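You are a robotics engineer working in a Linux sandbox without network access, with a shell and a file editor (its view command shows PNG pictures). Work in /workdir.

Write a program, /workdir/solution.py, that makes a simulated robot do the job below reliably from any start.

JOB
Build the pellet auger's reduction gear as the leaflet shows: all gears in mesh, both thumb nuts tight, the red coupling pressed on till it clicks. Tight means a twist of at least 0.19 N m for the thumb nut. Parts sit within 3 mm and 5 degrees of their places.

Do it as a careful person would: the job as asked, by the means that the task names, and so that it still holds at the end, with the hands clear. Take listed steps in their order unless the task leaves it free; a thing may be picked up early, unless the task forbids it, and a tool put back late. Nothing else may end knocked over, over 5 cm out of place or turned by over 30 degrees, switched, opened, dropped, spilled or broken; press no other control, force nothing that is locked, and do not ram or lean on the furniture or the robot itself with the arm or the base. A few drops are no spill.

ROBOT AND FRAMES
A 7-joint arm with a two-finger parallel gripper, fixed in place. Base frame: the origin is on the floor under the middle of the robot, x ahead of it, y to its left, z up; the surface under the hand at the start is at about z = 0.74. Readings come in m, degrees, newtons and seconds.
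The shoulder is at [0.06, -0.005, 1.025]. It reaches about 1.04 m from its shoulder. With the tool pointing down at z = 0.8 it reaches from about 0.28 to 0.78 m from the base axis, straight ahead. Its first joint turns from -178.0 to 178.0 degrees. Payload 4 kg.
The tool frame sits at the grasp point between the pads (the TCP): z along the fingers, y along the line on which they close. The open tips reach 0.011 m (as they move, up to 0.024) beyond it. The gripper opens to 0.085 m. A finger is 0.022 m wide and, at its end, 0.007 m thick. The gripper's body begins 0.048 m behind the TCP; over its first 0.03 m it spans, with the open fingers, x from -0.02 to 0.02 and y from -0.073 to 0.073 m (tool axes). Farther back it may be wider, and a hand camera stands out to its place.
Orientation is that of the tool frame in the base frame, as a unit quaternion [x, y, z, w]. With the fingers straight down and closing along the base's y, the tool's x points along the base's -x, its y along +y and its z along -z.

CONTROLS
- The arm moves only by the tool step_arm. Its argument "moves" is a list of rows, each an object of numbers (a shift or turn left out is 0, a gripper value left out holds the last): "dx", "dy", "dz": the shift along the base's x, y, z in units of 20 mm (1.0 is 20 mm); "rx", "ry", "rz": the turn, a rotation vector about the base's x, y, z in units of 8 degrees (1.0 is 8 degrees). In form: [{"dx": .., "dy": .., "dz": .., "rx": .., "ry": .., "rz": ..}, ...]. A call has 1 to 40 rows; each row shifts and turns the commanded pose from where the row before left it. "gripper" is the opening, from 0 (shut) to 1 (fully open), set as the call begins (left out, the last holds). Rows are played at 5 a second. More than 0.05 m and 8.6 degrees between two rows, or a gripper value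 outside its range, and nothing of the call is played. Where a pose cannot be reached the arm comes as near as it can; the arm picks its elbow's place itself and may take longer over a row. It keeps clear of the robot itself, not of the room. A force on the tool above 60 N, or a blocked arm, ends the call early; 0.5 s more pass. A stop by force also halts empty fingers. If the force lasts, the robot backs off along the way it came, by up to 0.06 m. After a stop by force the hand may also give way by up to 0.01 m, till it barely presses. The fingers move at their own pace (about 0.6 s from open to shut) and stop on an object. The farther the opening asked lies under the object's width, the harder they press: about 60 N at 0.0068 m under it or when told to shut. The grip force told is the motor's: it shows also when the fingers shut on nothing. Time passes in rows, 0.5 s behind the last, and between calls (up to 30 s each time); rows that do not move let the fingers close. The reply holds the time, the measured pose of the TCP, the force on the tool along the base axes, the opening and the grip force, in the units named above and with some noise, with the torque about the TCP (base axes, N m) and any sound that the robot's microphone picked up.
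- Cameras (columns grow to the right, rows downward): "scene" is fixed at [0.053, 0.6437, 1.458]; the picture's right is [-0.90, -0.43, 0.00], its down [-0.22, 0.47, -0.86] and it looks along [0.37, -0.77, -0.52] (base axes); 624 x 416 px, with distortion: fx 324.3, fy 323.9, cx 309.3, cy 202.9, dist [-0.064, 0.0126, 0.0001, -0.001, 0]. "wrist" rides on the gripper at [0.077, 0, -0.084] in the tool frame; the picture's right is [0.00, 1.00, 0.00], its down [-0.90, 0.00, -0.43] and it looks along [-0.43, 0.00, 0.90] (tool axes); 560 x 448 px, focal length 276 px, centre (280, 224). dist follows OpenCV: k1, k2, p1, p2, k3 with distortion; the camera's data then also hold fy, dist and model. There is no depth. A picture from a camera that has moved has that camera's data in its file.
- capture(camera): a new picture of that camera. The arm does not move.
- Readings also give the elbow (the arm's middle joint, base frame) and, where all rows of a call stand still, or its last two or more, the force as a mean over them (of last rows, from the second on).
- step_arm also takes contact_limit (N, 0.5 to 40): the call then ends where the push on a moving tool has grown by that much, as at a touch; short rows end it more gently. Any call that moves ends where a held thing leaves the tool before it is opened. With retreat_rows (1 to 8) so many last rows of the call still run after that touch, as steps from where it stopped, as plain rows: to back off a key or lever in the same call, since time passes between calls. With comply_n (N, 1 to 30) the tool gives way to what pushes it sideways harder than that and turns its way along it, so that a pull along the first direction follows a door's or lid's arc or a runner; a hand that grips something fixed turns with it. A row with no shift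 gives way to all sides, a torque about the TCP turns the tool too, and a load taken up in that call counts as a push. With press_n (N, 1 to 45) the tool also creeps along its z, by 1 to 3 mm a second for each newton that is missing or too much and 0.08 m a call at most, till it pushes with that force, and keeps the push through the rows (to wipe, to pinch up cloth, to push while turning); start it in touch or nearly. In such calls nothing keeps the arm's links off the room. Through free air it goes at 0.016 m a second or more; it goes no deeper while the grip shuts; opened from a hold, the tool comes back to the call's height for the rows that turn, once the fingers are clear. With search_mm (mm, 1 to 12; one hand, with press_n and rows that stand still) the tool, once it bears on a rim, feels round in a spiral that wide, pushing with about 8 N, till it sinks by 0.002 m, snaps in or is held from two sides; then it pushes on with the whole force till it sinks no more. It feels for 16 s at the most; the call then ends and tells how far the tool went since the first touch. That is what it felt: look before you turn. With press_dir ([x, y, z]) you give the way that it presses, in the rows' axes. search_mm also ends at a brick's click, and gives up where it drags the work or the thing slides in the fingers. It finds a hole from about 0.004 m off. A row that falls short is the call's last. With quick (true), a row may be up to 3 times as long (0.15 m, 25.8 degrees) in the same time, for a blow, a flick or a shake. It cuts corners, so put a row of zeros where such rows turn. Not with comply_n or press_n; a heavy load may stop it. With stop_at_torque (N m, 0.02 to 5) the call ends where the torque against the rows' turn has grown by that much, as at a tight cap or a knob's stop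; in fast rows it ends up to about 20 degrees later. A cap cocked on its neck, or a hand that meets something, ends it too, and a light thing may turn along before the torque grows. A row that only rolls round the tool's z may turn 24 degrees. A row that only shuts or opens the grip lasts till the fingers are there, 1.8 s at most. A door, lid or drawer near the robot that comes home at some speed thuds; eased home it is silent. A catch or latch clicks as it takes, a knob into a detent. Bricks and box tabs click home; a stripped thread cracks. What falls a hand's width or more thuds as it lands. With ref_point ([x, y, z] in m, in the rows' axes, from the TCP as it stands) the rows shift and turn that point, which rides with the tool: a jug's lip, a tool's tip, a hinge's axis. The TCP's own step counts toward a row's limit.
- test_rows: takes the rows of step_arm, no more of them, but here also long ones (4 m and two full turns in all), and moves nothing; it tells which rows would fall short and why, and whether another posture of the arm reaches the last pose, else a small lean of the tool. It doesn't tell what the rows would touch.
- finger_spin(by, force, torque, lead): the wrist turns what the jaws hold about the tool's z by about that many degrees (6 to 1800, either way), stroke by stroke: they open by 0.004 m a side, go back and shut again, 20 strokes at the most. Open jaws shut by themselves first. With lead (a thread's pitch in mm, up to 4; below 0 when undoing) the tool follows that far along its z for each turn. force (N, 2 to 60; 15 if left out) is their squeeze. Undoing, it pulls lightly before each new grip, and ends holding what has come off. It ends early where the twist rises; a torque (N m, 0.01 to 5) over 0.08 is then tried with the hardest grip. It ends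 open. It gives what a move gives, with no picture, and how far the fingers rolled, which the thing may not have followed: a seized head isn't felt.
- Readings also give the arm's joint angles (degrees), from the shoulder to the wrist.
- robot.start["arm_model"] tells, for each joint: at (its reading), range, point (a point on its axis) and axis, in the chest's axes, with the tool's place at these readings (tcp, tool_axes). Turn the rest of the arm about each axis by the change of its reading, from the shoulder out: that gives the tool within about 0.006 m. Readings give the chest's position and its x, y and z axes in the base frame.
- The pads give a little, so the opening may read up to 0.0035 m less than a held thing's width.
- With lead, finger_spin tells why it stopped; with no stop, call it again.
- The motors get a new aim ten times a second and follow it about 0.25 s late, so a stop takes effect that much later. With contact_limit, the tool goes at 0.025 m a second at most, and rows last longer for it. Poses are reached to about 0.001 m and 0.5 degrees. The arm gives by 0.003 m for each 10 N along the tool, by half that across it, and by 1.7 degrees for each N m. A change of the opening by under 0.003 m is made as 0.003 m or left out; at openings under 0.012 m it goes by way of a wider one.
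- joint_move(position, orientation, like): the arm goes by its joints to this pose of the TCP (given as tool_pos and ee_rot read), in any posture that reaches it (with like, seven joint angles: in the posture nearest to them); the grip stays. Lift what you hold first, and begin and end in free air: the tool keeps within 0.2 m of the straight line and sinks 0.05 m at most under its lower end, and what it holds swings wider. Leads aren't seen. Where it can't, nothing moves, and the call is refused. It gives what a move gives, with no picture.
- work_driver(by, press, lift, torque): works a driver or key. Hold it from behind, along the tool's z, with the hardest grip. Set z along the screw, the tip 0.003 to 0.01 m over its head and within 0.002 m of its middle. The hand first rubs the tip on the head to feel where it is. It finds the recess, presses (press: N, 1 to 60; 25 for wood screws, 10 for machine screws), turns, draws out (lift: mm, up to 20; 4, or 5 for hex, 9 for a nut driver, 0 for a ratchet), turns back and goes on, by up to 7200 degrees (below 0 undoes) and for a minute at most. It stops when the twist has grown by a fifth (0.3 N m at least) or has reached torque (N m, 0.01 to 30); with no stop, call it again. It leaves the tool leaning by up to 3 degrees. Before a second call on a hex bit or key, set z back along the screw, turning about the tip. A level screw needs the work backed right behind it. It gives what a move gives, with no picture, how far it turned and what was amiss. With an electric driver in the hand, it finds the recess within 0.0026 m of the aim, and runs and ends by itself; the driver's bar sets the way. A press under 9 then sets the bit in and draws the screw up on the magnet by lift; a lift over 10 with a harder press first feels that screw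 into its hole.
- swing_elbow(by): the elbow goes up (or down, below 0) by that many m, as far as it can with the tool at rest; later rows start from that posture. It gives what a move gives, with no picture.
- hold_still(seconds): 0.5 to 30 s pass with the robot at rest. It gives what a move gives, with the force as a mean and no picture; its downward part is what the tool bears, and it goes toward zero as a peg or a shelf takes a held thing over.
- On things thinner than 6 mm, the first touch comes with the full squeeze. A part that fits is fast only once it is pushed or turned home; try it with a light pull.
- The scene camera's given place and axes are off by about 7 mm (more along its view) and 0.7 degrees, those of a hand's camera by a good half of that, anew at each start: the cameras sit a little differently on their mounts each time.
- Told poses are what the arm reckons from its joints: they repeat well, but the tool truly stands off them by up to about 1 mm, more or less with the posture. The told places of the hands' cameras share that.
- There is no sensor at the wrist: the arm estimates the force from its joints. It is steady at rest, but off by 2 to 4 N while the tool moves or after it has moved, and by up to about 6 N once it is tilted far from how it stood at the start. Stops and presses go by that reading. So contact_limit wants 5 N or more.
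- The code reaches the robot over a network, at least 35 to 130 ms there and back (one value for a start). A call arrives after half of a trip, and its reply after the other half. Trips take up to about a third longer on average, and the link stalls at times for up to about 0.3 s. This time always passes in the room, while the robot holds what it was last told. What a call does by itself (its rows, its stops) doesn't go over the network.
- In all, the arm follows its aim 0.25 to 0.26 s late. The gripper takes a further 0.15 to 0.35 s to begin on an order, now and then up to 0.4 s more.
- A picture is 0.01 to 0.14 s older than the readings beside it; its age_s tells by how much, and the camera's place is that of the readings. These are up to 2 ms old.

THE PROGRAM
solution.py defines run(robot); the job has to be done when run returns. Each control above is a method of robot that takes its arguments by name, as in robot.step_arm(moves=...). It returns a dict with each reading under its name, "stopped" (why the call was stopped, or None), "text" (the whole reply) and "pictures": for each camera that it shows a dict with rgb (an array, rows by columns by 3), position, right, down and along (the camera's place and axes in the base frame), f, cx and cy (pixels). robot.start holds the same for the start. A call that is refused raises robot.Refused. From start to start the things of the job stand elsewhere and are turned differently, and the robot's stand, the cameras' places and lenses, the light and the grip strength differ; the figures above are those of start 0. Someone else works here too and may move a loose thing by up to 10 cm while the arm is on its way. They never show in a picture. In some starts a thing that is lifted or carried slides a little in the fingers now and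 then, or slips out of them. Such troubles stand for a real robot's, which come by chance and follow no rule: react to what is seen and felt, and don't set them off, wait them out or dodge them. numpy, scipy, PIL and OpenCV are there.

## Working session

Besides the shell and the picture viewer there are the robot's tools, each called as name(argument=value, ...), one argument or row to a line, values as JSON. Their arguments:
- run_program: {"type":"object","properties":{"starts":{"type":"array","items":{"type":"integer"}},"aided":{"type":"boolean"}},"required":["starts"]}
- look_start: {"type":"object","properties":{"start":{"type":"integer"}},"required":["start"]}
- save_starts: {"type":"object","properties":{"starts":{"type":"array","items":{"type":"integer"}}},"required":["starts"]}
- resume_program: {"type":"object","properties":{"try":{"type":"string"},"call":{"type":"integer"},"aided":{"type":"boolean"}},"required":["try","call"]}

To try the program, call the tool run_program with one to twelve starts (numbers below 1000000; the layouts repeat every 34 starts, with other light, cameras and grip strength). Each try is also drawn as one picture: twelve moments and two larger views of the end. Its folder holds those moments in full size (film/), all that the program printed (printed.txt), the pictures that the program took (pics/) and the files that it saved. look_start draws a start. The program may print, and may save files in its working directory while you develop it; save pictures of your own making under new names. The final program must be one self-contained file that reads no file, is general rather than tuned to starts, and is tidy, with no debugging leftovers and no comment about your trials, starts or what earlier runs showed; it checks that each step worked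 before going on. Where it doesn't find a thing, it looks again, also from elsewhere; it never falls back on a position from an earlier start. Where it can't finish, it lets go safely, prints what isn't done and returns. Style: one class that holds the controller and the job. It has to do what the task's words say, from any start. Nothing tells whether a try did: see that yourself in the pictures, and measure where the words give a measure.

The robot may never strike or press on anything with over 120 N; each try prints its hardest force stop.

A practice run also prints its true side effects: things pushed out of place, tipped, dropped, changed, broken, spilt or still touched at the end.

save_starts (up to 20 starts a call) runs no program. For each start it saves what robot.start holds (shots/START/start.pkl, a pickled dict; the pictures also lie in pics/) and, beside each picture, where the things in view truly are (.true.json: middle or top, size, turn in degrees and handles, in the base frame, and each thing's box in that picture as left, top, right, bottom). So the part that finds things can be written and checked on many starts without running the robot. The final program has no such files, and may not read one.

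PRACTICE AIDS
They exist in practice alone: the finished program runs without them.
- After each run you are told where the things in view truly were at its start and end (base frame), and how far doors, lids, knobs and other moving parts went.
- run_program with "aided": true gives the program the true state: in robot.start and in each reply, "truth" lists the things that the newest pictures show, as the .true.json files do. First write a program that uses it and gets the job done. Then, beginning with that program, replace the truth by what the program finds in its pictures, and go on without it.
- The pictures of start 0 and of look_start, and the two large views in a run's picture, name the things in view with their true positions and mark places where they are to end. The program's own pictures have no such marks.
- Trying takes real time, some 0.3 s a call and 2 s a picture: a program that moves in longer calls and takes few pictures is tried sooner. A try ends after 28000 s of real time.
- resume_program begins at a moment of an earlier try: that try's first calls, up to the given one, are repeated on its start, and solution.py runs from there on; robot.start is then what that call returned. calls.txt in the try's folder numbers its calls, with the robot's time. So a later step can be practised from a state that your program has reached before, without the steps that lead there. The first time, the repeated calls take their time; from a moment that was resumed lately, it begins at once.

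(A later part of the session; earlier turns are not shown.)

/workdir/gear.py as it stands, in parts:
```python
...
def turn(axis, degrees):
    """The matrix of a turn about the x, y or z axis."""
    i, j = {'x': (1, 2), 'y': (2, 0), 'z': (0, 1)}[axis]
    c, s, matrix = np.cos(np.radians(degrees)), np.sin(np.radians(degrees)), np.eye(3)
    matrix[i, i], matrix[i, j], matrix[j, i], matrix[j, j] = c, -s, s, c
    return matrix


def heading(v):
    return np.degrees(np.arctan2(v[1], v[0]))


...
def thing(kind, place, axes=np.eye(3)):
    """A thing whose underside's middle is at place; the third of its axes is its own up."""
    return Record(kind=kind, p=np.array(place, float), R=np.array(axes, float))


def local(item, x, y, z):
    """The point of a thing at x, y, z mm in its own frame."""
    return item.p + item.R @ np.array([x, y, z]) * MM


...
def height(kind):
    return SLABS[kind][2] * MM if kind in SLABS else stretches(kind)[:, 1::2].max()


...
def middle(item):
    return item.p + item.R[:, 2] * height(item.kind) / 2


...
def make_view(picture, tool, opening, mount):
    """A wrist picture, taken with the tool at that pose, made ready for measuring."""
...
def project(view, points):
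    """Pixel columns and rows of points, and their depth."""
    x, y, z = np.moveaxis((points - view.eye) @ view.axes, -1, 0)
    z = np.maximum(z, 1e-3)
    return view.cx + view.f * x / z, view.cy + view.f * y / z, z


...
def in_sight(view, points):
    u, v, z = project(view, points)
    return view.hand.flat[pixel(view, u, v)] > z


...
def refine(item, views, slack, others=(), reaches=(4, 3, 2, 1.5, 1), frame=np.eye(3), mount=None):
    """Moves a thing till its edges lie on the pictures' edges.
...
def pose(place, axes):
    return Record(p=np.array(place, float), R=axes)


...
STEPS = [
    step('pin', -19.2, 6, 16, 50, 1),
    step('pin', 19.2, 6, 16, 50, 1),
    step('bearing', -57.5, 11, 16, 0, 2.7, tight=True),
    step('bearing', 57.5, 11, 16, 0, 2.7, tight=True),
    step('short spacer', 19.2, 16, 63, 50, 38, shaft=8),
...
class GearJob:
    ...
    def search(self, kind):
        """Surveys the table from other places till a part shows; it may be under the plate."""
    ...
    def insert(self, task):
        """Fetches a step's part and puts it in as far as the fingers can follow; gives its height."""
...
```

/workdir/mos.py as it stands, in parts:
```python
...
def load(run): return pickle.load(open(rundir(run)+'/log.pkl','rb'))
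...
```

View /workdir/runs/033_start225/film.png

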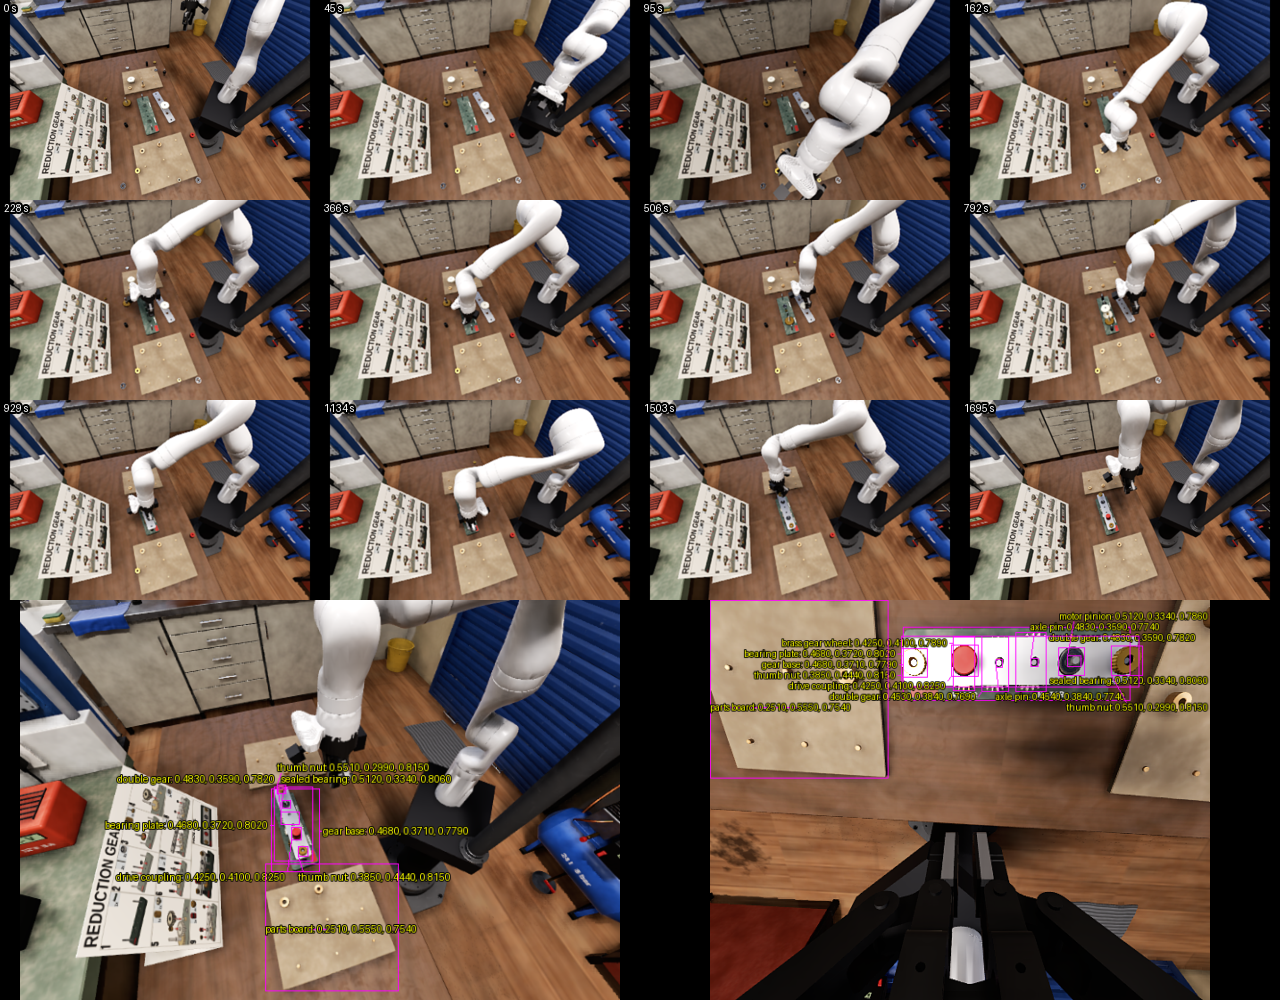

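run_program(
  starts=[226,227,228,229,230,231],
  aided=false,
)

```text
start 226: the program ran to its end; ended at 1502 s after 785 calls; force stops 0; side effects: none; picture: runs/034_start226/film.png
truly, at the start (base frame, m): gear base middle [0.487, 0.183, 0.779], turned 82.0 degrees; sealed bearing middle [0.473, 0.676, 0.744], turned 104.0 degrees; sealed bearing middle [0.653, 0.118, 0.744], turned -109.0 degrees; axle pin middle [0.47, 0.387, 0.78], turned -90.0 degrees; double gear middle [0.282, 0.393, 0.753], turned 19.0 degrees; short spacer middle [0.434, 0.379, 0.758], turned -25.0 degrees; long spacer middle [0.348, 0.438, 0.772], turned 179.0 degrees; sealed bearing middle [0.682, 0.029, 0.744], turned -47.0 degrees; sealed bearing middle [0.762, -0.052, 0.744], turned -37.0 degrees; axle pin middle [0.47, -0.047, 0.78], turned -90.0 degrees; double gear middle [0.542, -0.22, 0.765], turned 54.0 degrees; short spacer middle [0.284, -0.018, 0.746], turned -1.0 degrees; long spacer middle [0.385, -0.197, 0.772], turned -172.0 degrees; brass gear wheel middle [0.577, 0.642, 0.778], turned -31.0 degrees; motor pinion middle [0.313, 0.069, 0.785], turned 110.0 degrees; bearing plate middle [0.333, 0.176, 0.745], turned 76.0 degrees
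truly, at the end (base frame, m): gear base middle [0.487, 0.183, 0.779], turned 82.0 degrees; sealed bearing middle [0.495, 0.24, 0.806], turned 112.0 degrees; axle pin middle [0.484, 0.164, 0.774], turned -105.0 degrees; double gear middle [0.484, 0.164, 0.769], turned 45.0 degrees; long spacer middle [0.472, 0.074, 0.776], turned 172.0 degrees; sealed bearing middle [0.479, 0.126, 0.806], turned 75.0 degrees; axle pin middle [0.489, 0.202, 0.774], turned -71.0 degrees; double gear middle [0.489, 0.202, 0.782], turned 109.0 degrees; brass gear wheel middle [0.48, 0.126, 0.789], turned -129.0 degrees; motor pinion middle [0.495, 0.24, 0.786], turned 114.0 degrees; bearing plate middle [0.487, 0.183, 0.802], turned 82.0 degrees; thumb nut middle [0.501, 0.292, 0.815], turned -121.0 degrees; thumb nut middle [0.472, 0.074, 0.815], turned 67.0 degrees; drive coupling middle [0.48, 0.126, 0.825], turned 180.0 degrees; parts board middle [0.47, -0.125, 0.754], turned -90.0 degrees; leaflet middle [0.824, 0.203, 0.873], turned -91.0 degrees
The reduction gear is built.

start 227: the program ran to its end; ended at 1357 s after 710 calls; force stops 1, the hardest at 60 N; side effects: none; picture: runs/034_start227/film.png
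truly, at the start (base frame, m): gear base middle [0.564, -0.006, 0.779], turned 86.0 degrees; sealed bearing middle [0.682, 0.09, 0.744], turned 74.0 degrees; sealed bearing middle [0.424, 0.207, 0.751], turned -119.0 degrees; axle pin middle [0.463, 0.253, 0.78], turned -87.0 degrees; double gear middle [0.294, 0.247, 0.753], turned 47.0 degrees; short spacer middle [0.556, 0.399, 0.758], turned -116.0 degrees; long spacer middle [0.589, 0.165, 0.76], turned 82.0 degrees; sealed bearing middle [0.327, 0.013, 0.744], turned 128.0 degrees; sealed bearing middle [0.468, -0.093, 0.744], turned -87.0 degrees; axle pin middle [0.415, -0.22, 0.78], turned -87.0 degrees; double gear middle [0.447, -0.27, 0.765], turned 2.0 degrees; short spacer middle [0.448, -0.189, 0.758], turned 177.0 degrees; long spacer middle [0.649, -0.201, 0.76], turned -180.0 degrees; brass gear wheel middle [0.296, 0.364, 0.778], turned 100.0 degrees; motor pinion middle [0.509, -0.394, 0.787], turned -11.0 degrees; bearing plate middle [0.428, -0.012, 0.745], turned 76.0 degrees
truly, at the end (base frame, m): gear base middle [0.564, -0.006, 0.779], turned 86.0 degrees; sealed bearing middle [0.569, 0.052, 0.806], turned -7.0 degrees; axle pin middle [0.566, 0.013, 0.774], turned -120.0 degrees; double gear middle [0.565, 0.013, 0.782], turned 52.0 degrees; axle pin middle [0.563, -0.025, 0.774], turned -55.0 degrees; double gear middle [0.563, -0.025, 0.769], turned 112.0 degrees; long spacer middle [0.572, 0.104, 0.776], turned -143.0 degrees; brass gear wheel middle [0.561, -0.063, 0.789], turned 75.0 degrees; motor pinion middle [0.569, 0.052, 0.786], turned 34.0 degrees; bearing plate middle [0.565, -0.006, 0.802], turned 86.0 degrees; thumb nut middle [0.556, -0.116, 0.815], turned 130.0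 degrees; thumb nut middle [0.572, 0.104, 0.815], turned 149.0 degrees; drive coupling middle [0.561, -0.063, 0.825], turned -165.0 degrees; leaflet middle [0.824, 0.012, 0.873], turned -92.0 degrees; parts board middle [0.419, -0.298, 0.754], turned -87.0 degrees
The reduction gear is built.

start 228: the program ran to its end; ended at 1578 s after 872 calls; force stops 0; side effects: none; picture: runs/034_start228/film.png
truly, at the start (base frame, m): gear base middle [0.491, -0.148, 0.779], turned -75.0 degrees; sealed bearing middle [0.262, -0.099, 0.744], turned -92.0 degrees; sealed bearing middle [0.372, -0.255, 0.744], turned -12.0 degrees; axle pin middle [0.47, 0.087, 0.78], turned -90.0 degrees; double gear middle [0.376, 0.054, 0.765], turned -171.0 degrees; short spacer middle [0.671, 0.008, 0.746], turned 76.0 degrees; long spacer middle [0.659, -0.075, 0.76], turned -10.0 degrees; sealed bearing middle [0.612, -0.171, 0.744], turned 89.0 degrees; sealed bearing middle [0.616, -0.578, 0.744], turned -114.0 degrees; axle pin middle [0.47, -0.347, 0.78], turned -90.0 degrees; double gear middle [0.269, -0.237, 0.753], turned -131.0 degrees; short spacer middle [0.456, -0.579, 0.746], turned -34.0 degrees; long spacer middle [0.303, -0.435, 0.76], turned -58.0 degrees; brass gear wheel middle [0.428, 0.341, 0.778], turned 30.0 degrees; motor pinion middle [0.604, -0.417, 0.787], turned -114.0 degrees; bearing plate middle [0.281, -0.076, 0.751], turned -91.0 degrees
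truly, at the end (base frame, m): gear base middle [0.491, -0.149, 0.779], turned -76.0 degrees; sealed bearing middle [0.505, -0.204, 0.806], turned -134.0 degrees; sealed bearing middle [0.505, -0.204, 0.755], turned -2.0 degrees; axle pin middle [0.496, -0.167, 0.774], turned -124.0 degrees; double gear middle [0.486, -0.13, 0.769], turned 121.0 degrees; long spacer middle [0.464, -0.042, 0.776], turned -42.0 degrees; sealed bearing middle [0.477, -0.093, 0.806], turned -56.0 degrees; axle pin middle [0.486, -0.13, 0.774], turned -60.0 degrees; double gear middle [0.496, -0.167, 0.782], turned -101.0 degrees; long spacer middle [0.519, -0.255, 0.776], turned -25.0 degrees; brass gear wheel middle [0.477, -0.093, 0.789], turned -23.0 degrees; motor pinion middle [0.505, -0.204, 0.786], turned -112.0 degrees; bearing plate middle [0.491, -0.149, 0.802], turned -76.0 degrees; thumb nut middle [0.518, -0.255, 0.815], turned -177.0 degrees; thumb nut middle [0.464, -0.042, 0.815], turned -94.0 degrees; drive coupling middle [0.477, -0.093, 0.825], turned -14.0 degrees
Step 8: the short spacer slipped from the fingers.
The reduction gear is built.

start 229: the program ran to its end; ended at 1484 s after 832 calls; force stops 0; side effects: none; picture: runs/034_start229/film.png
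truly, at the start (base frame, m): gear base middle [0.337, 0.43, 0.779], turned -45.0 degrees; sealed bearing middle [0.188, 0.434, 0.744], turned 139.0 degrees; sealed bearing middle [0.436, 0.51, 0.744], turned 47.0 degrees; double gear middle [0.07, 0.504, 0.765], turned -73.0 degrees; short spacer middle [0.302, 0.689, 0.746], turned -84.0 degrees; long spacer middle [0.243, 0.379, 0.76], turned 132.0 degrees; sealed bearing middle [0.451, 0.03, 0.744], turned 175.0 degrees; sealed bearing middle [0.394, 0.183, 0.756], turned -59.0 degrees; axle pin middle [0.464, 0.278, 0.78], turned -45.0 degrees; double gear middle [0.574, 0.016, 0.753], turned 32.0 degrees; short spacer middle [0.347, 0.228, 0.747], turned 41.0 degrees; long spacer middle [0.609, 0.07, 0.76], turned -53.0 degrees; brass gear wheel middle [-0.022, 0.612, 0.79], turned -40.0 degrees; motor pinion middle [0.627, 0.26, 0.787], turned -105.0 degrees; bearing plate middle [0.21, 0.321, 0.745], turned 139.0 degrees; thumb nut middle [0.082, 0.363, 0.748], turned -32.0 degrees
truly, at the end (base frame, m): gear base middle [0.338, 0.43, 0.779], turned -45.0 degrees; axle pin middle [0.351, 0.417, 0.774], turned -68.0 degrees; double gear middle [0.325, 0.443, 0.769], turned -51.0 degrees; sealed bearing middle [0.378, 0.389, 0.806], turned -141.0 degrees; axle pin middle [0.324, 0.443, 0.774], turned -18.0 degrees; double gear middle [0.351, 0.417, 0.782], turned 132.0 degrees; brass gear wheel middle [0.297, 0.471, 0.789], turned -83.0 degrees; motor pinion middle [0.378, 0.389, 0.786], turned -89.0 degrees; bearing plate middle [0.338, 0.43, 0.802], turned 135.0 degrees; thumb nut middle [0.26, 0.508, 0.815], turned -60.0 degrees; thumb nut middle [0.415, 0.352, 0.815], turned 75.0 degrees; drive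 coupling middle [0.297, 0.471, 0.825], turned 154.0 degrees; leaflet middle [0.575, 0.582, 0.873], turned -42.0 degrees; parts board middle [0.046, 0.624, 0.754], turned -49.0 degrees; parts board middle [0.519, 0.222, 0.754], turned -45.0 degrees
The reduction gear is built.

start 230: the program ran to its end; ended at 1461 s after 717 calls; force stops 0; side effects: none; picture: runs/034_start230/film.png
truly, at the start (base frame, m): gear base middle [0.423, 0.345, 0.779], turned -48.0 degrees; sealed bearing middle [0.253, 0.647, 0.756], turned 165.0 degrees; sealed bearing middle [0.286, 0.195, 0.754], turned -57.0 degrees; axle pin middle [0.239, 0.553, 0.78], turned -40.0 degrees; double gear middle [0.251, 0.363, 0.753], turned -116.0 degrees; short spacer middle [0.429, 0.476, 0.746], turned 79.0 degrees; long spacer middle [0.062, 0.419, 0.76], turned -34.0 degrees; sealed bearing middle [0.303, 0.306, 0.744], turned 174.0 degrees; sealed bearing middle [0.55, -0.041, 0.744], turned -35.0 degrees; axle pin middle [0.604, 0.2, 0.78], turned -45.0 degrees; double gear middle [0.58, 0.064, 0.765], turned 160.0 degrees; short spacer middle [0.557, 0.34, 0.746], turned -11.0 degrees; long spacer middle [0.624, 0.234, 0.772], turned -70.0 degrees; brass gear wheel middle [0.522, 0.437, 0.778], turned 64.0 degrees; motor pinion middle [0.352, 0.204, 0.775], turned 137.0 degrees; bearing plate middle [0.264, 0.212, 0.745], turned -53.0 degrees
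truly, at the end (base frame, m): gear base middle [0.423, 0.345, 0.779], turned -48.0 degrees; sealed bearing middle [0.461, 0.302, 0.755], turned 57.0 degrees; sealed bearing middle [0.385, 0.388, 0.806], turned -48.0 degrees; axle pin middle [0.435, 0.331, 0.774], turned -72.0 degrees; double gear middle [0.41, 0.359, 0.769], turned -65.0 degrees; long spacer middle [0.496, 0.263, 0.776], turned -97.0 degrees; sealed bearing middle [0.461, 0.302, 0.806], turned 6.0 degrees; axle pin middle [0.41, 0.359, 0.774], turned -9.0 degrees; double gear middle [0.435, 0.331, 0.782], turned 157.0 degrees; long spacer middle [0.35, 0.428, 0.776], turned -28.0 degrees; brass gear wheel middle [0.385, 0.388, 0.789], turned 76.0 degrees; motor pinion middle [0.461, 0.302, 0.786], turned 136.0 degrees; bearing plate middle [0.423, 0.345, 0.802], turned -49.0 degrees; thumb nut middle [0.496, 0.263, 0.815], turned -128.0 degrees; thumb nut middle [0.35, 0.427, 0.815], turned 20.0 degrees; drive coupling middle [0.385, 0.388, 0.825], turned -96.0 degrees
The reduction gear is built.

start 231: the program ran to its end; ended at 1539 s after 831 calls; force stops 1, the hardest at 60 N; side effects: none; picture: runs/034_start231/film.png
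truly, at the start (base frame, m): gear base middle [0.438, 0.318, 0.779], turned -40.0 degrees; sealed bearing middle [0.056, 0.55, 0.744], turned -173.0 degrees; sealed bearing middle [0.49, 0.388, 0.744], turned -120.0 degrees; axle pin middle [0.265, 0.429, 0.78], turned -47.0 degrees; double gear middle [0.157, 0.557, 0.765], turned 61.0 degrees; short spacer middle [0.073, 0.38, 0.746], turned -54.0 degrees; long spacer middle [0.474, 0.526, 0.76], turned 165.0 degrees; sealed bearing middle [0.776, 0.009, 0.744], turned -117.0 degrees; sealed bearing middle [0.487, -0.026, 0.744], turned 55.0 degrees; axle pin middle [0.578, 0.158, 0.78], turned -45.0 degrees; double gear middle [0.692, -0.073, 0.753], turned 95.0 degrees; short spacer middle [0.81, 0.212, 0.746], turned 12.0 degrees; long spacer middle [0.584, 0.396, 0.76], turned 175.0 degrees; brass gear wheel middle [0.375, 0.566, 0.777], turned 117.0 degrees; motor pinion middle [0.401, 0.194, 0.785], turned 40.0 degrees; bearing plate middle [0.326, 0.214, 0.745], turned 154.0 degrees
truly, at the end (base frame, m): gear base middle [0.438, 0.318, 0.779], turned -41.0 degrees; sealed bearing middle [0.394, 0.355, 0.806], turned 129.0 degrees; axle pin middle [0.423, 0.33, 0.774], turned -56.0 degrees; double gear middle [0.423, 0.33, 0.769], turned -15.0 degrees; sealed bearing middle [0.481, 0.281, 0.806], turned -72.0 degrees; axle pin middle [0.452, 0.305, 0.774], turned -25.0 degrees; double gear middle [0.452, 0.306, 0.782], turned 97.0 degrees; brass gear wheel middle [0.394, 0.355, 0.789], turned 108.0 degrees; motor pinion middle [0.481, 0.281, 0.786], turned 49.0 degrees; bearing plate middle [0.438, 0.318, 0.802], turned 139.0 degrees; thumb nut middle [0.521, 0.246, 0.815], turned 32.0 degrees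; thumb nut middle [0.355, 0.39, 0.815], turned 169.0 degrees; drive coupling middle [0.394, 0.355, 0.825], turned -21.0 degrees; parts board middle [0.211, 0.486, 0.754], turned -47.0 degrees; leaflet middle [0.652, 0.559, 0.873], turned -41.0 degrees; parts board middle [0.632, 0.103, 0.754], turned -45.0 degrees
Step 3: the bearing slipped from the fingers.
Step 5: the short spacer is no longer where it was.
Step 18: the coupling slipped from the fingers.
The reduction gear is built.
```

```bash
cd /workdir && md5sum solution.py && ls runs/034_start231/pics | head -8; ls runs/034_start231/pics | wc -l; ls runs/034_start231/pics | tail -6; cat runs/034_start231/pics/$(ls runs/034_start231/pics | grep json | tail -1) | head -c 900; echo; tail -75 runs/034_start231/calls.txt | awk '{printf "%s:%s:%s ", $1,$2,$4} END {print ""}'; for d in runs/033_* runs/034_*; do echo $d $(grep -c finger_spin $d/calls.txt) $(ls $d/pics | grep -c png); done
```

```text
d77ce0e1ed470db411e402d11606a8a2  solution.py
000_scene.json
000_scene.png
000_wrist.json
000_wrist.png
005_wrist.json
005_wrist.png
008_wrist.json
008_wrist.png
504
859_wrist.json
859_wrist.png
860_wrist.json
860_wrist.png
862_wrist.json
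862_wrist.png
{"position": [0.4656, 0.381, 0.9447], "right": [0.3304, -0.9439, 0.0009], "down": [-0.8535, -0.2983, 0.4274], "along": [-0.4031, -0.142, -0.9041], "f": 276.5, "cx": 280.0, "cy": 224.0, "age_s": 0.036}
757:1442.9:capture 758:1446.8:swing_elbow 759:1452.6:step_arm 760:1455.2:swing_elbow 761:1455.3:capture 762:1456.1:step_arm 763:1457.8:step_arm 764:1458.8:step_arm 765:1460.0:step_arm 766:1460.0:capture 767:1461.6:step_arm 768:1462.8:step_arm 769:1462.9:capture 770:1467.1:step_arm 771:1468.2:swing_elbow 772:1468.2:capture 773:1470.3:step_arm 774:1470.3:capture 775:1473.4:step_arm 776:1473.5:capture 777:1474.4:swing_elbow 778:1476.6:step_arm 779:1478.1:swing_elbow 780:1479.0:step_arm 781:1481.0:step_arm 782:1482.7:step_arm 783:1484.1:step_arm 784:1487.8:step_arm 785:1487.9:capture 786:1490.3:step_arm 787:1490.4:capture 788:1493.3:step_arm 789:1493.4:capture 790:1494.2:step_arm 791:1496.2:step_arm 792:1497.1:step_arm 793:1498.5:step_arm 794:1498.5:capture 795:1500.2:step_arm 796:1501.3:step_arm 797:1501.4:capture 798:1503.8:step_arm 799:1503.9:capture 800:1504.0:capture 801:1505.6:step_arm 802:1505.7:capture 803:1506.9:step_arm 804:1508.7:step_arm 805:1509.6:step_arm 806:1510.6:step_arm 807:1511.6:step_arm 808:1512.5:step_arm 809:1513.5:step_arm 810:1514.5:step_arm 811:1515.4:step_arm 812:1516.4:step_arm 813:1517.4:step_arm 814:1518.3:step_arm 815:1519.9:step_arm 816:1521.1:step_arm 817:1522.2:step_arm 818:1523.5:step_arm 819:1524.5:step_arm 820:1525.9:step_arm 821:1526.9:step_arm 822:1527.8:step_arm 823:1528.8:step_arm 824:1529.8:step_arm 825:1530.7:step_arm 826:1531.7:step_arm 827:1532.7:step_arm 828:1533.8:step_arm 829:1535.0:step_arm 830:1536.1:step_arm 831:1538.5:step_arm 
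runs/033_start220 8 205
runs/033_start221 8 223
runs/033_start222 8 227
runs/033_start223 8 229
runs/033_start224 8 205
runs/033_start225 8 253
runs/034_start226 8 236
runs/034_start227 8 209
runs/034_start228 8 257
runs/034_start229 8 224
runs/034_start230 8 204
runs/034_start231 8 252
```

```bash
cd /workdir && cat > tmp/finalck.py <<'E'
import glob, json, cv2, numpy as np
# wheel and pinion places from the end lists
ends={'033_start220':((.413,.334),(.329,.413)),'033_start221':((.491,.399),(.515,.287)),'033_start222':((.595,-.022),(.596,-.138)),
'033_start223':((.333,.508),(.41,.423)),'033_start224':((.525,.521),(.593,.428)),'033_start225':((.425,.41),(.512,.334)),
'034_start226':((.48,.126),(.495,.24)),'034_start227':((.561,-.063),(.569,.052)),'034_start228':((.477,-.093),(.505,-.204)),
'034_start229':((.297,.471),(.378,.389)),'034_start230':((.385,.388),(.461,.302)),'034_start231':((.394,.355),(.481,.281))}
def proj(j,p):
    d=p-np.array(j['position']); z=d@j['along']
    return np.stack([j['cx']+j['f']*(d@j['right'])/z,j['cy']+j['f']*(d@j['down'])/z],-1),z
tiles=[]
for run,(w,p) in ends.items():
    w,p=np.array(w),np.array(p); c=(w+p)/2; ax=(p-w)/np.linalg.norm(p-w)
    P=lambda x,z:np.r_[c+ax*x/1000,.74+z/1000]
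    pts=np.array([P(-125,16),P(125,16),P(-125,70),P(125,70)])
    rows=[]
    for f in sorted(glob.glob(f'runs/{run}/pics/*_wrist.json'),key=lambda f:int(f.split('/')[-1].split('_')[0])):
        j=json.load(open(f)); uv,z=proj(j,pts)
        if (z>0).all() and (uv[:,0]>0).all() and (uv[:,0]<560).all() and (uv[:,1]>0).all() and (uv[:,1]<300).all():
            rows.append((int(f.split('/')[-1].split('_')[0]),f,uv,z.mean()))
    print(run,[(r[0],round(r[3],2)) for r in rows])
    ends[run]=rows
import pickle; pickle.dump(ends,open('tmp/finalck.pkl','wb'))
E
OMP_NUM_THREADS=1 python3 tmp/finalck.py; for d in runs/033_* runs/034_*; do echo $d $(grep finger_spin $d/calls.txt | awk '{print $1}'); done
```

```text
033_start220 [(0, np.float64(0.33)), (10, np.float64(0.32)), (13, np.float64(0.29)), (37, np.float64(0.27)), (40, np.float64(0.27)), (126, np.float64(0.2)), (157, np.float64(0.2)), (467, np.float64(0.19)), (469, np.float64(0.26)), (598, np.float64(0.19)), (599, np.float64(0.19)), (695, np.float64(0.24))]
033_start221 [(0, np.float64(0.45)), (10, np.float64(0.31)), (55, np.float64(0.28)), (86, np.float64(0.19)), (118, np.float64(0.21)), (120, np.float64(0.21)), (151, np.float64(0.2)), (487, np.float64(0.2)), (695, np.float64(0.2)), (697, np.float64(0.25)), (850, np.float64(0.23))]
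033_start222 [(5, np.float64(0.31)), (38, np.float64(0.27)), (40, np.float64(0.27)), (55, np.float64(0.28)), (118, np.float64(0.2)), (151, np.float64(0.2)), (259, np.float64(0.17)), (260, np.float64(0.17)), (402, np.float64(0.17)), (403, np.float64(0.17)), (411, np.float64(0.18)), (536, np.float64(0.19)), (675, np.float64(0.19)), (676, np.float64(0.19))]
033_start223 [(0, np.float64(0.44)), (10, np.float64(0.31)), (43, np.float64(0.27)), (45, np.float64(0.27)), (60, np.float64(0.28)), (123, np.float64(0.2)), (156, np.float64(0.2)), (301, np.float64(0.22)), (525, np.float64(0.2)), (526, np.float64(0.2)), (817, np.float64(0.2)), (818, np.float64(0.2))]
033_start224 [(0, np.float64(0.43)), (55, np.float64(0.27)), (73, np.float64(0.34)), (120, np.float64(0.21)), (154, np.float64(0.21)), (311, np.float64(0.2)), (357, np.float64(0.2)), (522, np.float64(0.2)), (523, np.float64(0.2)), (767, np.float64(0.2)), (768, np.float64(0.2))]
033_start225 [(10, np.float64(0.31)), (38, np.float64(0.27)), (40, np.float64(0.27)), (55, np.float64(0.28)), (118, np.float64(0.2)), (155, np.float64(0.2)), (206, np.float64(0.18)), (208, np.float64(0.24)), (210, np.float64(0.28)), (219, np.float64(0.19)), (543, np.float64(0.19)), (544, np.float64(0.19)), (554, np.float64(0.19)), (558, np.float64(0.19)), (711, np.float64(0.19)), (712, np.float64(0.19))]
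034_start226 [(38, np.float64(0.28)), (40, np.float64(0.28)), (86, np.float64(0.18)), (118, np.float64(0.2)), (149, np.float64(0.21)), (151, np.float64(0.21)), (176, np.float64(0.21)), (178, np.float64(0.21)), (367, np.float64(0.28))]
034_start227 [(0, np.float64(0.44)), (5, np.float64(0.32)), (8, np.float64(0.33)), (15, np.float64(0.28)), (38, np.float64(0.27)), (40, np.float64(0.27)), (120, np.float64(0.2)), (149, np.float64(0.2)), (259, np.float64(0.17)), (260, np.float64(0.17)), (343, np.float64(0.17)), (345, np.float64(0.24)), (347, np.float64(0.19)), (349, np.float64(0.18)), (351, np.float64(0.17)), (358, np.float64(0.18)), (461, np.float64(0.21)), (480, np.float64(0.18)), (576, np.float64(0.19)), (577, np.float64(0.19))]
034_start228 [(0, np.float64(0.4)), (15, np.float64(0.3)), (38, np.float64(0.28)), (83, np.float64(0.23)), (118, np.float64(0.2)), (149, np.float64(0.21)), (151, np.float64(0.21)), (387, np.float64(0.21)), (418, np.float64(0.21)), (420, np.float64(0.21)), (533, np.float64(0.23)), (535, np.float64(0.23)), (683, np.float64(0.28))]
034_start229 [(10, np.float64(0.32)), (43, np.float64(0.27)), (45, np.float64(0.27)), (125, np.float64(0.2)), (151, np.float64(0.2)), (179, np.float64(0.2)), (203, np.float64(0.2)), (427, np.float64(0.2)), (601, np.float64(0.21)), (647, np.float64(0.2)), (648, np.float64(0.2)), (834, np.float64(0.24)), (855, np.float64(0.2)), (856, np.float64(0.2))]
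034_start230 [(10, np.float64(0.32)), (13, np.float64(0.28)), (38, np.float64(0.27)), (40, np.float64(0.27)), (118, np.float64(0.2)), (149, np.float64(0.2)), (293, np.float64(0.2)), (461, np.float64(0.19)), (534, np.float64(0.2)), (535, np.float64(0.2)), (740, np.float64(0.2)), (741, np.float64(0.2))]
034_start231 [(10, np.float64(0.32)), (13, np.float64(0.28)), (38, np.float64(0.27)), (40, np.float64(0.27)), (120, np.float64(0.2)), (153, np.float64(0.2)), (183, np.float64(0.18)), (185, np.float64(0.24)), (187, np.float64(0.29)), (196, np.float64(0.18)), (465, np.float64(0.21)), (521, np.float64(0.2)), (523, np.float64(0.22)), (679, np.float64(0.26)), (776, np.float64(0.25)), (782, np.float64(0.27)), (784, np.float64(0.32)), (786, np.float64(0.27)), (788, np.float64(0.2))]
runs/033_start220 625 629 633 637 670 674 678 682
runs/033_start221 715 719 723 727 776 780 784 788
runs/033_start222 718 722 726 730 759 763 767 771
runs/033_start223 683 687 691 695 726 730 734 738
runs/033_start224 638 642 646 650 679 683 687 691
runs/033_start225 722 726 730 734 767 771 775 779
runs/034_start226 654 658 662 666 701 705 709 713
runs/034_start227 598 602 606 610 639 643 647 651
runs/034_start228 764 768 772 776 811 815 819 823
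runs/034_start229 714 718 722 726 757 761 765 769
runs/034_start230 609 613 617 621 652 656 660 664
runs/034_start231 639 643 647 651 680 684 688 692
```

```bash
cd /workdir && cat > tmp/finalck2.py <<'E'
import sys; sys.path.insert(0,'.')
import glob, json, cv2, numpy as np, re
import gear as g
ends=eval(re.search(r"ends=(\{.*?\})\n",open('tmp/finalck.py').read(),re.S).group(1))
sheet=[]
for run,(w,p) in ends.items():
    w,p=np.array(w),np.array(p); c=(w+p)/2
    base=g.thing('base',[*c,.74],g.turn('z',g.heading(p-w)))
    slot=lambda i:g.thing(g.STEPS[i].kind,g.local(base,g.STEPS[i].x,0,g.STEPS[i].seat),base.R)
    views=[]
    for f in sorted(glob.glob(f'runs/{run}/pics/*_wrist.json'),key=lambda f:int(f.split('/')[-1].split('_')[0])):
        j=json.load(open(f))
        if np.linalg.norm(np.array(j['position'])-base.p)>.27: continue
        j['rgb']=cv2.imread(f[:-4]+'png')[:,:,::-1].copy()
        v=g.make_view(j,g.pose([0,0,5],np.eye(3)),.085,np.zeros(6)); v.hand[2:300,2:-2]=9; v.hand[300:]=0
        v.n=int(f.split('/')[-1].split('_')[0]); views.append(v)
    row=[];txt=[]
    for i in (2,3,4,7,9,10):
        best=(0,None,None)
        for v in views:
            it=slot(i)
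            if not g.in_sight(v,g.middle(it)+g.CORNERS*.015).all() or np.linalg.norm(v.eye-it.p)>.2: continue
            g.refine(it,[v],[.003,.003,1e-4,1e-4,1e-4,1e-4],reaches=(6,4,2,1.5,1))
            u,vv,_=g.project(v,g.local(it,0,0,g.height(it.kind)/g.MM*.6))
            px=v.rgb[int(vv)-12:int(vv)+12,int(u)-12:int(u)+12].reshape(-1,3).astype(float)
            ok=1.0
            if it.kind=='short spacer': ok=0.5+np.mean((px[:,0]>1.3*px[:,2])&(px[:,1]>1.15*px[:,2]))
            if it.kind!='short spacer': ok=0.5+np.mean(px.max(1)<110)
            if it.match*ok>best[0]: best=(it.match*ok,v,it)
        _,v,it=best
        u,vv,z=g.project(v,g.middle(it)); h=int(0.036*v.f/z)
        im=cv2.getRectSubPix(np.ascontiguousarray(v.rgb),(2*h,2*h),(float(u),float(vv)))
        im=cv2.resize(im,(128,128),interpolation=cv2.INTER_CUBIC)[:,:,::-1].copy()
        cv2.putText(im,f'{run[-3:]} s{i+1} #{v.n}',(2,11),0,.4,(0,255,255),1)
        row.append(im); txt.append(f'{it.kind} m{it.match:.2f} off{np.linalg.norm(it.p-slot(i).p)*1000:.1f}')
    print(run,txt,flush=True); sheet.append(np.hstack(row))
cv2.imwrite('tmp/final_hidden.png',np.hstack([np.vstack(sheet[:6]),np.vstack(sheet[6:])]))
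E
time OMP_NUM_THREADS=1 python3 tmp/finalck2.py
```

```text
033_start220 ['bearing m0.33 off0.6', 'bearing m0.39 off1.3', 'short spacer m0.36 off1.3', 'short spacer m0.54 off2.4', 'long spacer m0.55 off3.0', 'long spacer m0.37 off0.7']
033_start221 ['bearing m0.32 off1.9', 'bearing m0.35 off1.7', 'short spacer m0.48 off3.0', 'short spacer m0.29 off0.8', 'long spacer m0.57 off4.6', 'long spacer m0.63 off2.9']
033_start222 ['bearing m0.32 off1.8', 'bearing m0.63 off1.9', 'short spacer m0.46 off2.0', 'short spacer m0.58 off2.0', 'long spacer m0.55 off1.6', 'long spacer m0.54 off1.6']
033_start223 ['bearing m0.22 off0.3', 'bearing m0.31 off0.4', 'short spacer m0.26 off1.0', 'short spacer m0.28 off1.5', 'long spacer m0.33 off1.8', 'long spacer m0.24 off1.3']
033_start224 ['bearing m0.35 off1.0', 'bearing m0.40 off1.0', 'short spacer m0.32 off1.6', 'short spacer m0.40 off0.2', 'long spacer m0.36 off2.9', 'long spacer m0.39 off2.6']
033_start225 ['bearing m0.34 off2.3', 'bearing m0.30 off0.5', 'short spacer m0.40 off1.7', 'short spacer m0.33 off1.3', 'long spacer m0.25 off2.0', 'long spacer m0.25 off2.2']
034_start226 ['bearing m0.27 off1.3', 'bearing m0.40 off1.5', 'short spacer m0.35 off1.6', 'short spacer m0.33 off2.2', 'long spacer m0.28 off1.5', 'long spacer m0.55 off4.5']
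034_start227 ['bearing m0.29 off0.8', 'bearing m0.27 off2.0', 'short spacer m0.25 off2.9', 'short spacer m0.22 off0.3', 'long spacer m0.20 off2.0', 'long spacer m0.20 off1.8']
034_start228 ['bearing m0.33 off1.5', 'bearing m0.44 off1.8', 'short spacer m0.51 off3.5', 'short spacer m0.56 off3.2', 'long spacer m0.60 off4.0', 'long spacer m0.61 off4.1']
034_start229 ['bearing m0.71 off0.3', 'bearing m0.48 off0.7', 'short spacer m0.50 off1.0', 'short spacer m0.64 off0.6', 'long spacer m0.20 off2.6', 'long spacer m0.56 off1.4']
034_start230 ['bearing m0.26 off0.7', 'bearing m0.43 off2.2', 'short spacer m0.32 off0.9', 'short spacer m0.38 off0.3', 'long spacer m0.21 off1.7', 'long spacer m0.36 off1.9']
034_start231 ['bearing m0.35 off2.3', 'bearing m0.39 off1.8', 'short spacer m0.34 off2.2', 'short spacer m0.26 off1.0', 'long spacer m0.53 off1.7', 'long spacer m0.34 off1.2']
real	0m40.066s
user	0m39.096s
sys	0m0.599s
```

View /workdir/tmp/final_hidden.png

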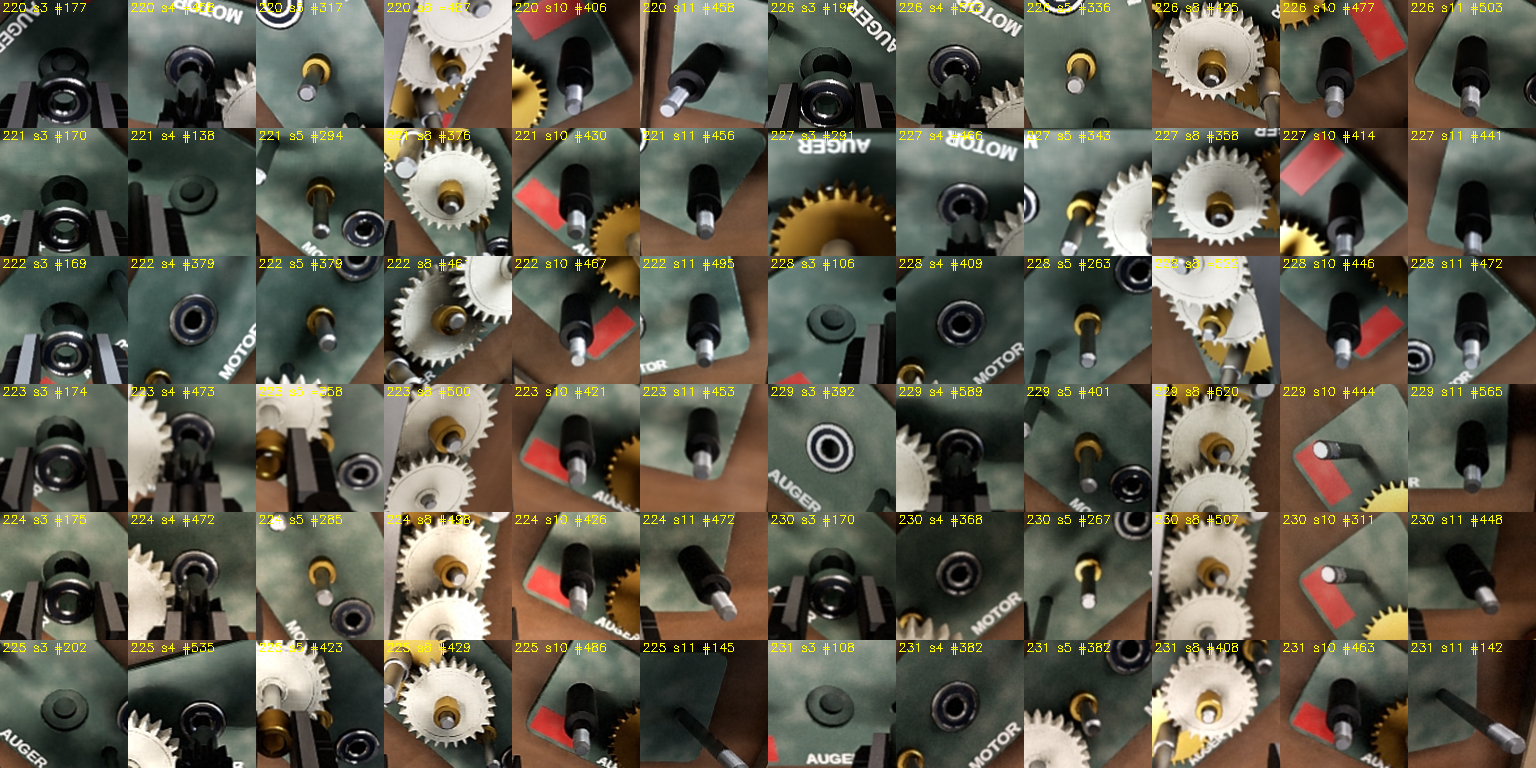

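```bash
cd /workdir && cat > tmp/finalck3.py <<'E'
import sys; sys.path.insert(0,'.')
import glob, json, cv2, numpy as np, re
import gear as g
ends=eval(re.search(r"ends=(\{.*?\})\n",open('tmp/finalck.py').read(),re.S).group(1))
def crop(run,n,f,j,pt,tag):
    d=pt-np.array(j['position']); z=d@j['along']
    u,v=j['cx']+j['f']*(d@j['right'])/z,j['cy']+j['f']*(d@j['down'])/z
    h=int(0.036*j['f']/z)
    im=cv2.resize(cv2.getRectSubPix(cv2.imread(f[:-4]+'png'),(2*h,2*h),(float(u),float(v))),(128,128),interpolation=cv2.INTER_CUBIC)
    cv2.putText(im,f'{run[-3:]} {tag} #{n}',(2,11),0,.4,(0,255,255),1); return im
def sees(j,pt,far=.24):
    d=pt-np.array(j['position']); z=d@j['along']
    if not .05<z<far: return False
    u,v=j['cx']+j['f']*(d@j['right'])/z,j['cy']+j['f']*(d@j['down'])/z
    return 25<u<535 and 25<v<290
rows=[];extra=[]
for run,(w,p) in ends.items():
    w,p=np.array(w),np.array(p); base=g.thing('base',[*(w+p)/2,.74],g.turn('z',g.heading(p-w)))
    pics=sorted((int(f.split('/')[-1].split('_')[0]),f,json.load(open(f))) for f in glob.glob(f'runs/{run}/pics/*_wrist.json'))
    # brass at the lower short spacer's place marks the time after step 5
    def colour(f,j,pt):
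        im=crop(run,0,f,j,pt,'')[48:80,48:80].reshape(-1,3).astype(float)
        return np.mean((im[:,2]>1.6*im[:,0])&(im[:,1]>1.3*im[:,0])&(im[:,2]>70))
    sp=g.local(base,19.2,0,25)
    t5=next(n for n,f,j in pics if n>200 and sees(j,sp,.18) and colour(f,j,sp)>.15)
    row=[]
    for x in (-57.5,57.5):
        pt=g.local(base,x,0,17)
        c=[q for q in pics if q[0]>=t5-4 and sees(q[2],pt)]
        row.append(crop(run,*c[0],pt,'b%d'%(1+(x>0))))
    rows.append(np.hstack(row))
    for s,x,lo in (('225',111,486),('229',-111,500),('230',-111,395),('231',111,463)):
        if run.endswith(s):
            pt=g.local(base,x,0,45); c=[q for q in pics if q[0]>lo and sees(q[2],pt,.16)][:12]
            t=[crop(run,*q,pt,'ls') for q in c]; extra.append(np.hstack(t+[0*t[0]]*(12-len(t))))
top=np.vstack([np.hstack(rows[:6]),np.hstack(rows[6:])])
cv2.imwrite('tmp/final_hidden2.png',np.vstack([top]+extra))
E
OMP_NUM_THREADS=1 python3 tmp/finalck3.py
for d in runs/033_* runs/034_*; do last=$(grep capture $d/calls.txt | tail -1 | cut -d' ' -f1); n=$(tail -1 $d/calls.txt | cut -d' ' -f1); echo $d calls after last picture: $((n-last)); done; grep -l . runs/03[34]_*/printed.txt | xargs grep -c slipped
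```

```text
runs/033_start220 calls after last picture: 35
runs/033_start221 calls after last picture: 39
runs/033_start222 calls after last picture: 35
runs/033_start223 calls after last picture: 38
runs/033_start224 calls after last picture: 47
runs/033_start225 calls after last picture: 41
runs/034_start226 calls after last picture: 30
runs/034_start227 calls after last picture: 37
runs/034_start228 calls after last picture: 27
runs/034_start229 calls after last picture: 33
runs/034_start230 calls after last picture: 31
runs/034_start231 calls after last picture: 29
runs/033_start220/printed.txt:0
runs/033_start221/printed.txt:0
runs/033_start222/printed.txt:1
runs/033_start223/printed.txt:0
runs/033_start224/printed.txt:0
runs/033_start225/printed.txt:1
runs/034_start226/printed.txt:0
runs/034_start227/printed.txt:0
runs/034_start228/printed.txt:1
runs/034_start229/printed.txt:0
runs/034_start230/printed.txt:0
runs/034_start231/printed.txt:2Traceback (most recent call last):
  File "/workdir/tmp/finalck3.py", line 25, in <module>
    t5=next(n for n,f,j in pics if n>200 and sees(j,sp,.18) and colour(f,j,sp)>.15)
StopIteration
```

View /workdir/tmp/final_hidden2.png

```text
The path /workdir/tmp/final_hidden2.png does not exist. Please provide a valid path.
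```

```bash
cd /workdir && python3 - <<'E'
s=open('tmp/finalck3.py').read()
a=s.index("    sp=g.local(base,19.2,0,25)"); b=s.index("    rows.append(np.hstack(row))")
s=s[:a]+"""    row=[]
    for x,count in ((-57.5,4),(57.5,2)):
        pt=g.local(base,x,0,17)
        c=[q for q in pics if q[0]>=(245 if x<0 else 300) and sees(q[2],pt,.3)]
        row+=[crop(run,*q,pt,'b%d'%(1+(x>0))) for q in c[0:2*count:2]]
"""+s[b:]
s=s.replace("top=np.vstack([np.hstack(rows[:6]),np.hstack(rows[6:])])","top=np.hstack([np.vstack(rows[:6]),np.vstack(rows[6:])])")
open('tmp/finalck3.py','w').write(s)
E
OMP_NUM_THREADS=1 python3 tmp/finalck3.py && ls -la tmp/final_hidden2.png
```

```text
Traceback (most recent call last):
  File "/workdir/tmp/finalck3.py", line 33, in <module>
    t=[crop(run,*q,pt,'ls') for q in c]; extra.append(np.hstack(t+[0*t[0]]*(12-len(t))))
                                                                     ~^^^
IndexError: list index out of range
```

```bash
cd /workdir && sed -i 's/sees(q\[2\],pt,.16)\]\[:12\]/sees(q[2],pt,.3)][:12]/; s/\[0\*t\[0\]\]/[np.zeros((128,128,3),"u1")]/; s/(.229.,-111,500)/("229",-111,470)/; s/(.230.,-111,395)/("230",-111,370)/' tmp/finalck3.py && OMP_NUM_THREADS=1 python3 tmp/finalck3.py && ls -la tmp/final_hidden2.png
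```

```text
-rw-r--r-- 1 agent agent 3020431 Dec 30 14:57 tmp/final_hidden2.png
```

View /workdir/tmp/final_hidden2.png

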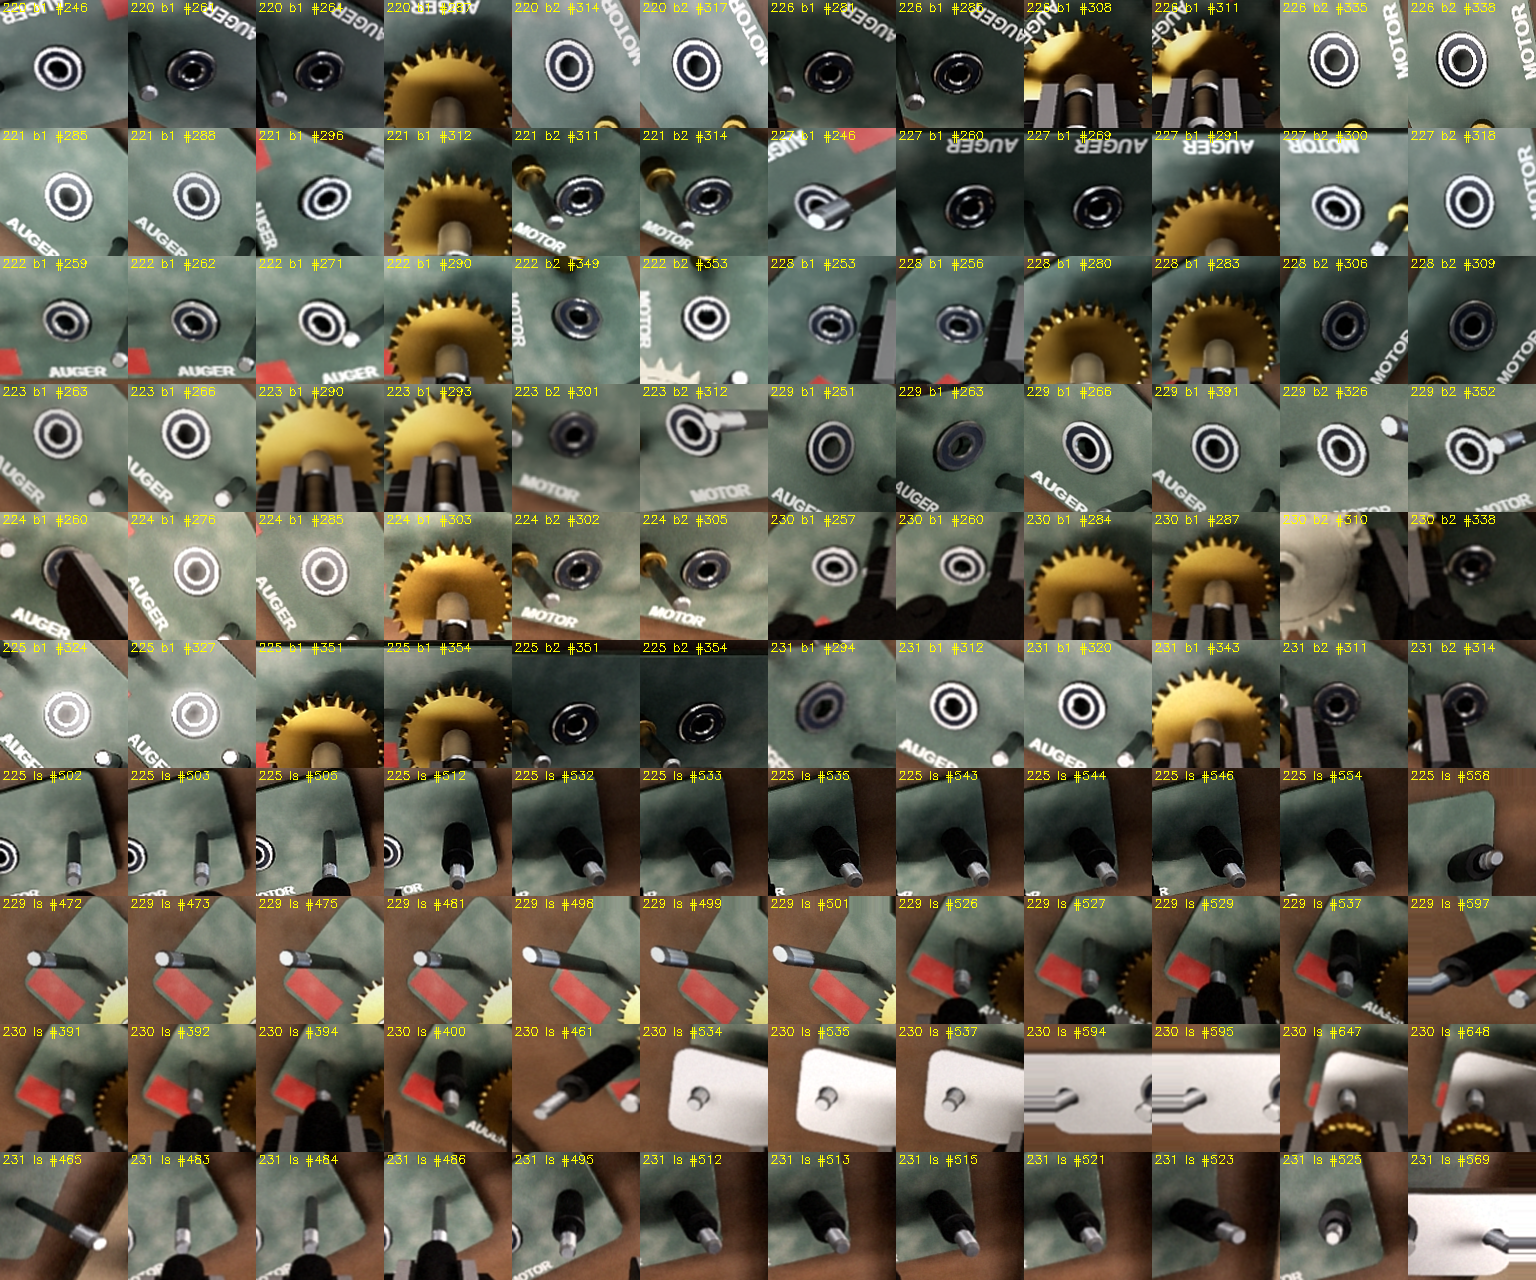

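```bash
cd /workdir && python3 - <<'E'
s=open('tmp/finalck3.py').read()
s=s[:s.index("rows=[];extra=[]")]+"""rows=[]
for run,(w,p) in ends.items():
    if run[-3:] not in ('220','225','227','229'): continue
    w,p=np.array(w),np.array(p); base=g.thing('base',[*(w+p)/2,.74],g.turn('z',g.heading(p-w)))
    pics=sorted((int(f.split('/')[-1].split('_')[0]),f,json.load(open(f))) for f in glob.glob(f'runs/{run}/pics/*_wrist.json'))
    pt=g.local(base,-57.5,0,70)
    rows.append(np.hstack([crop(run,*q,pt,'tb') for q in [q for q in pics if sees(q[2],pt,.3)][-9:]]))
cv2.imwrite('tmp/final_hidden3.png',np.vstack(rows))
"""
open('tmp/finalck4.py','w').write(s)
E
OMP_NUM_THREADS=1 python3 tmp/finalck4.py; md5sum solution.py runs/03[34]_*/solution.py | cut -c1-32 | sort | uniq -c; grep -nE "^(import|from) " solution.py
```

```text
     13 d77ce0e1ed470db411e402d11606a8a2
2:from collections import Counter
3:from contextlib import suppress
4:from functools import lru_cache, partial
5:from itertools import product
6:from operator import itemgetter
7:from types import SimpleNamespace as Record
9:import cv2
10:import numpy as np
11:from scipy import ndimage
12:from scipy.spatial.transform import Rotation
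```

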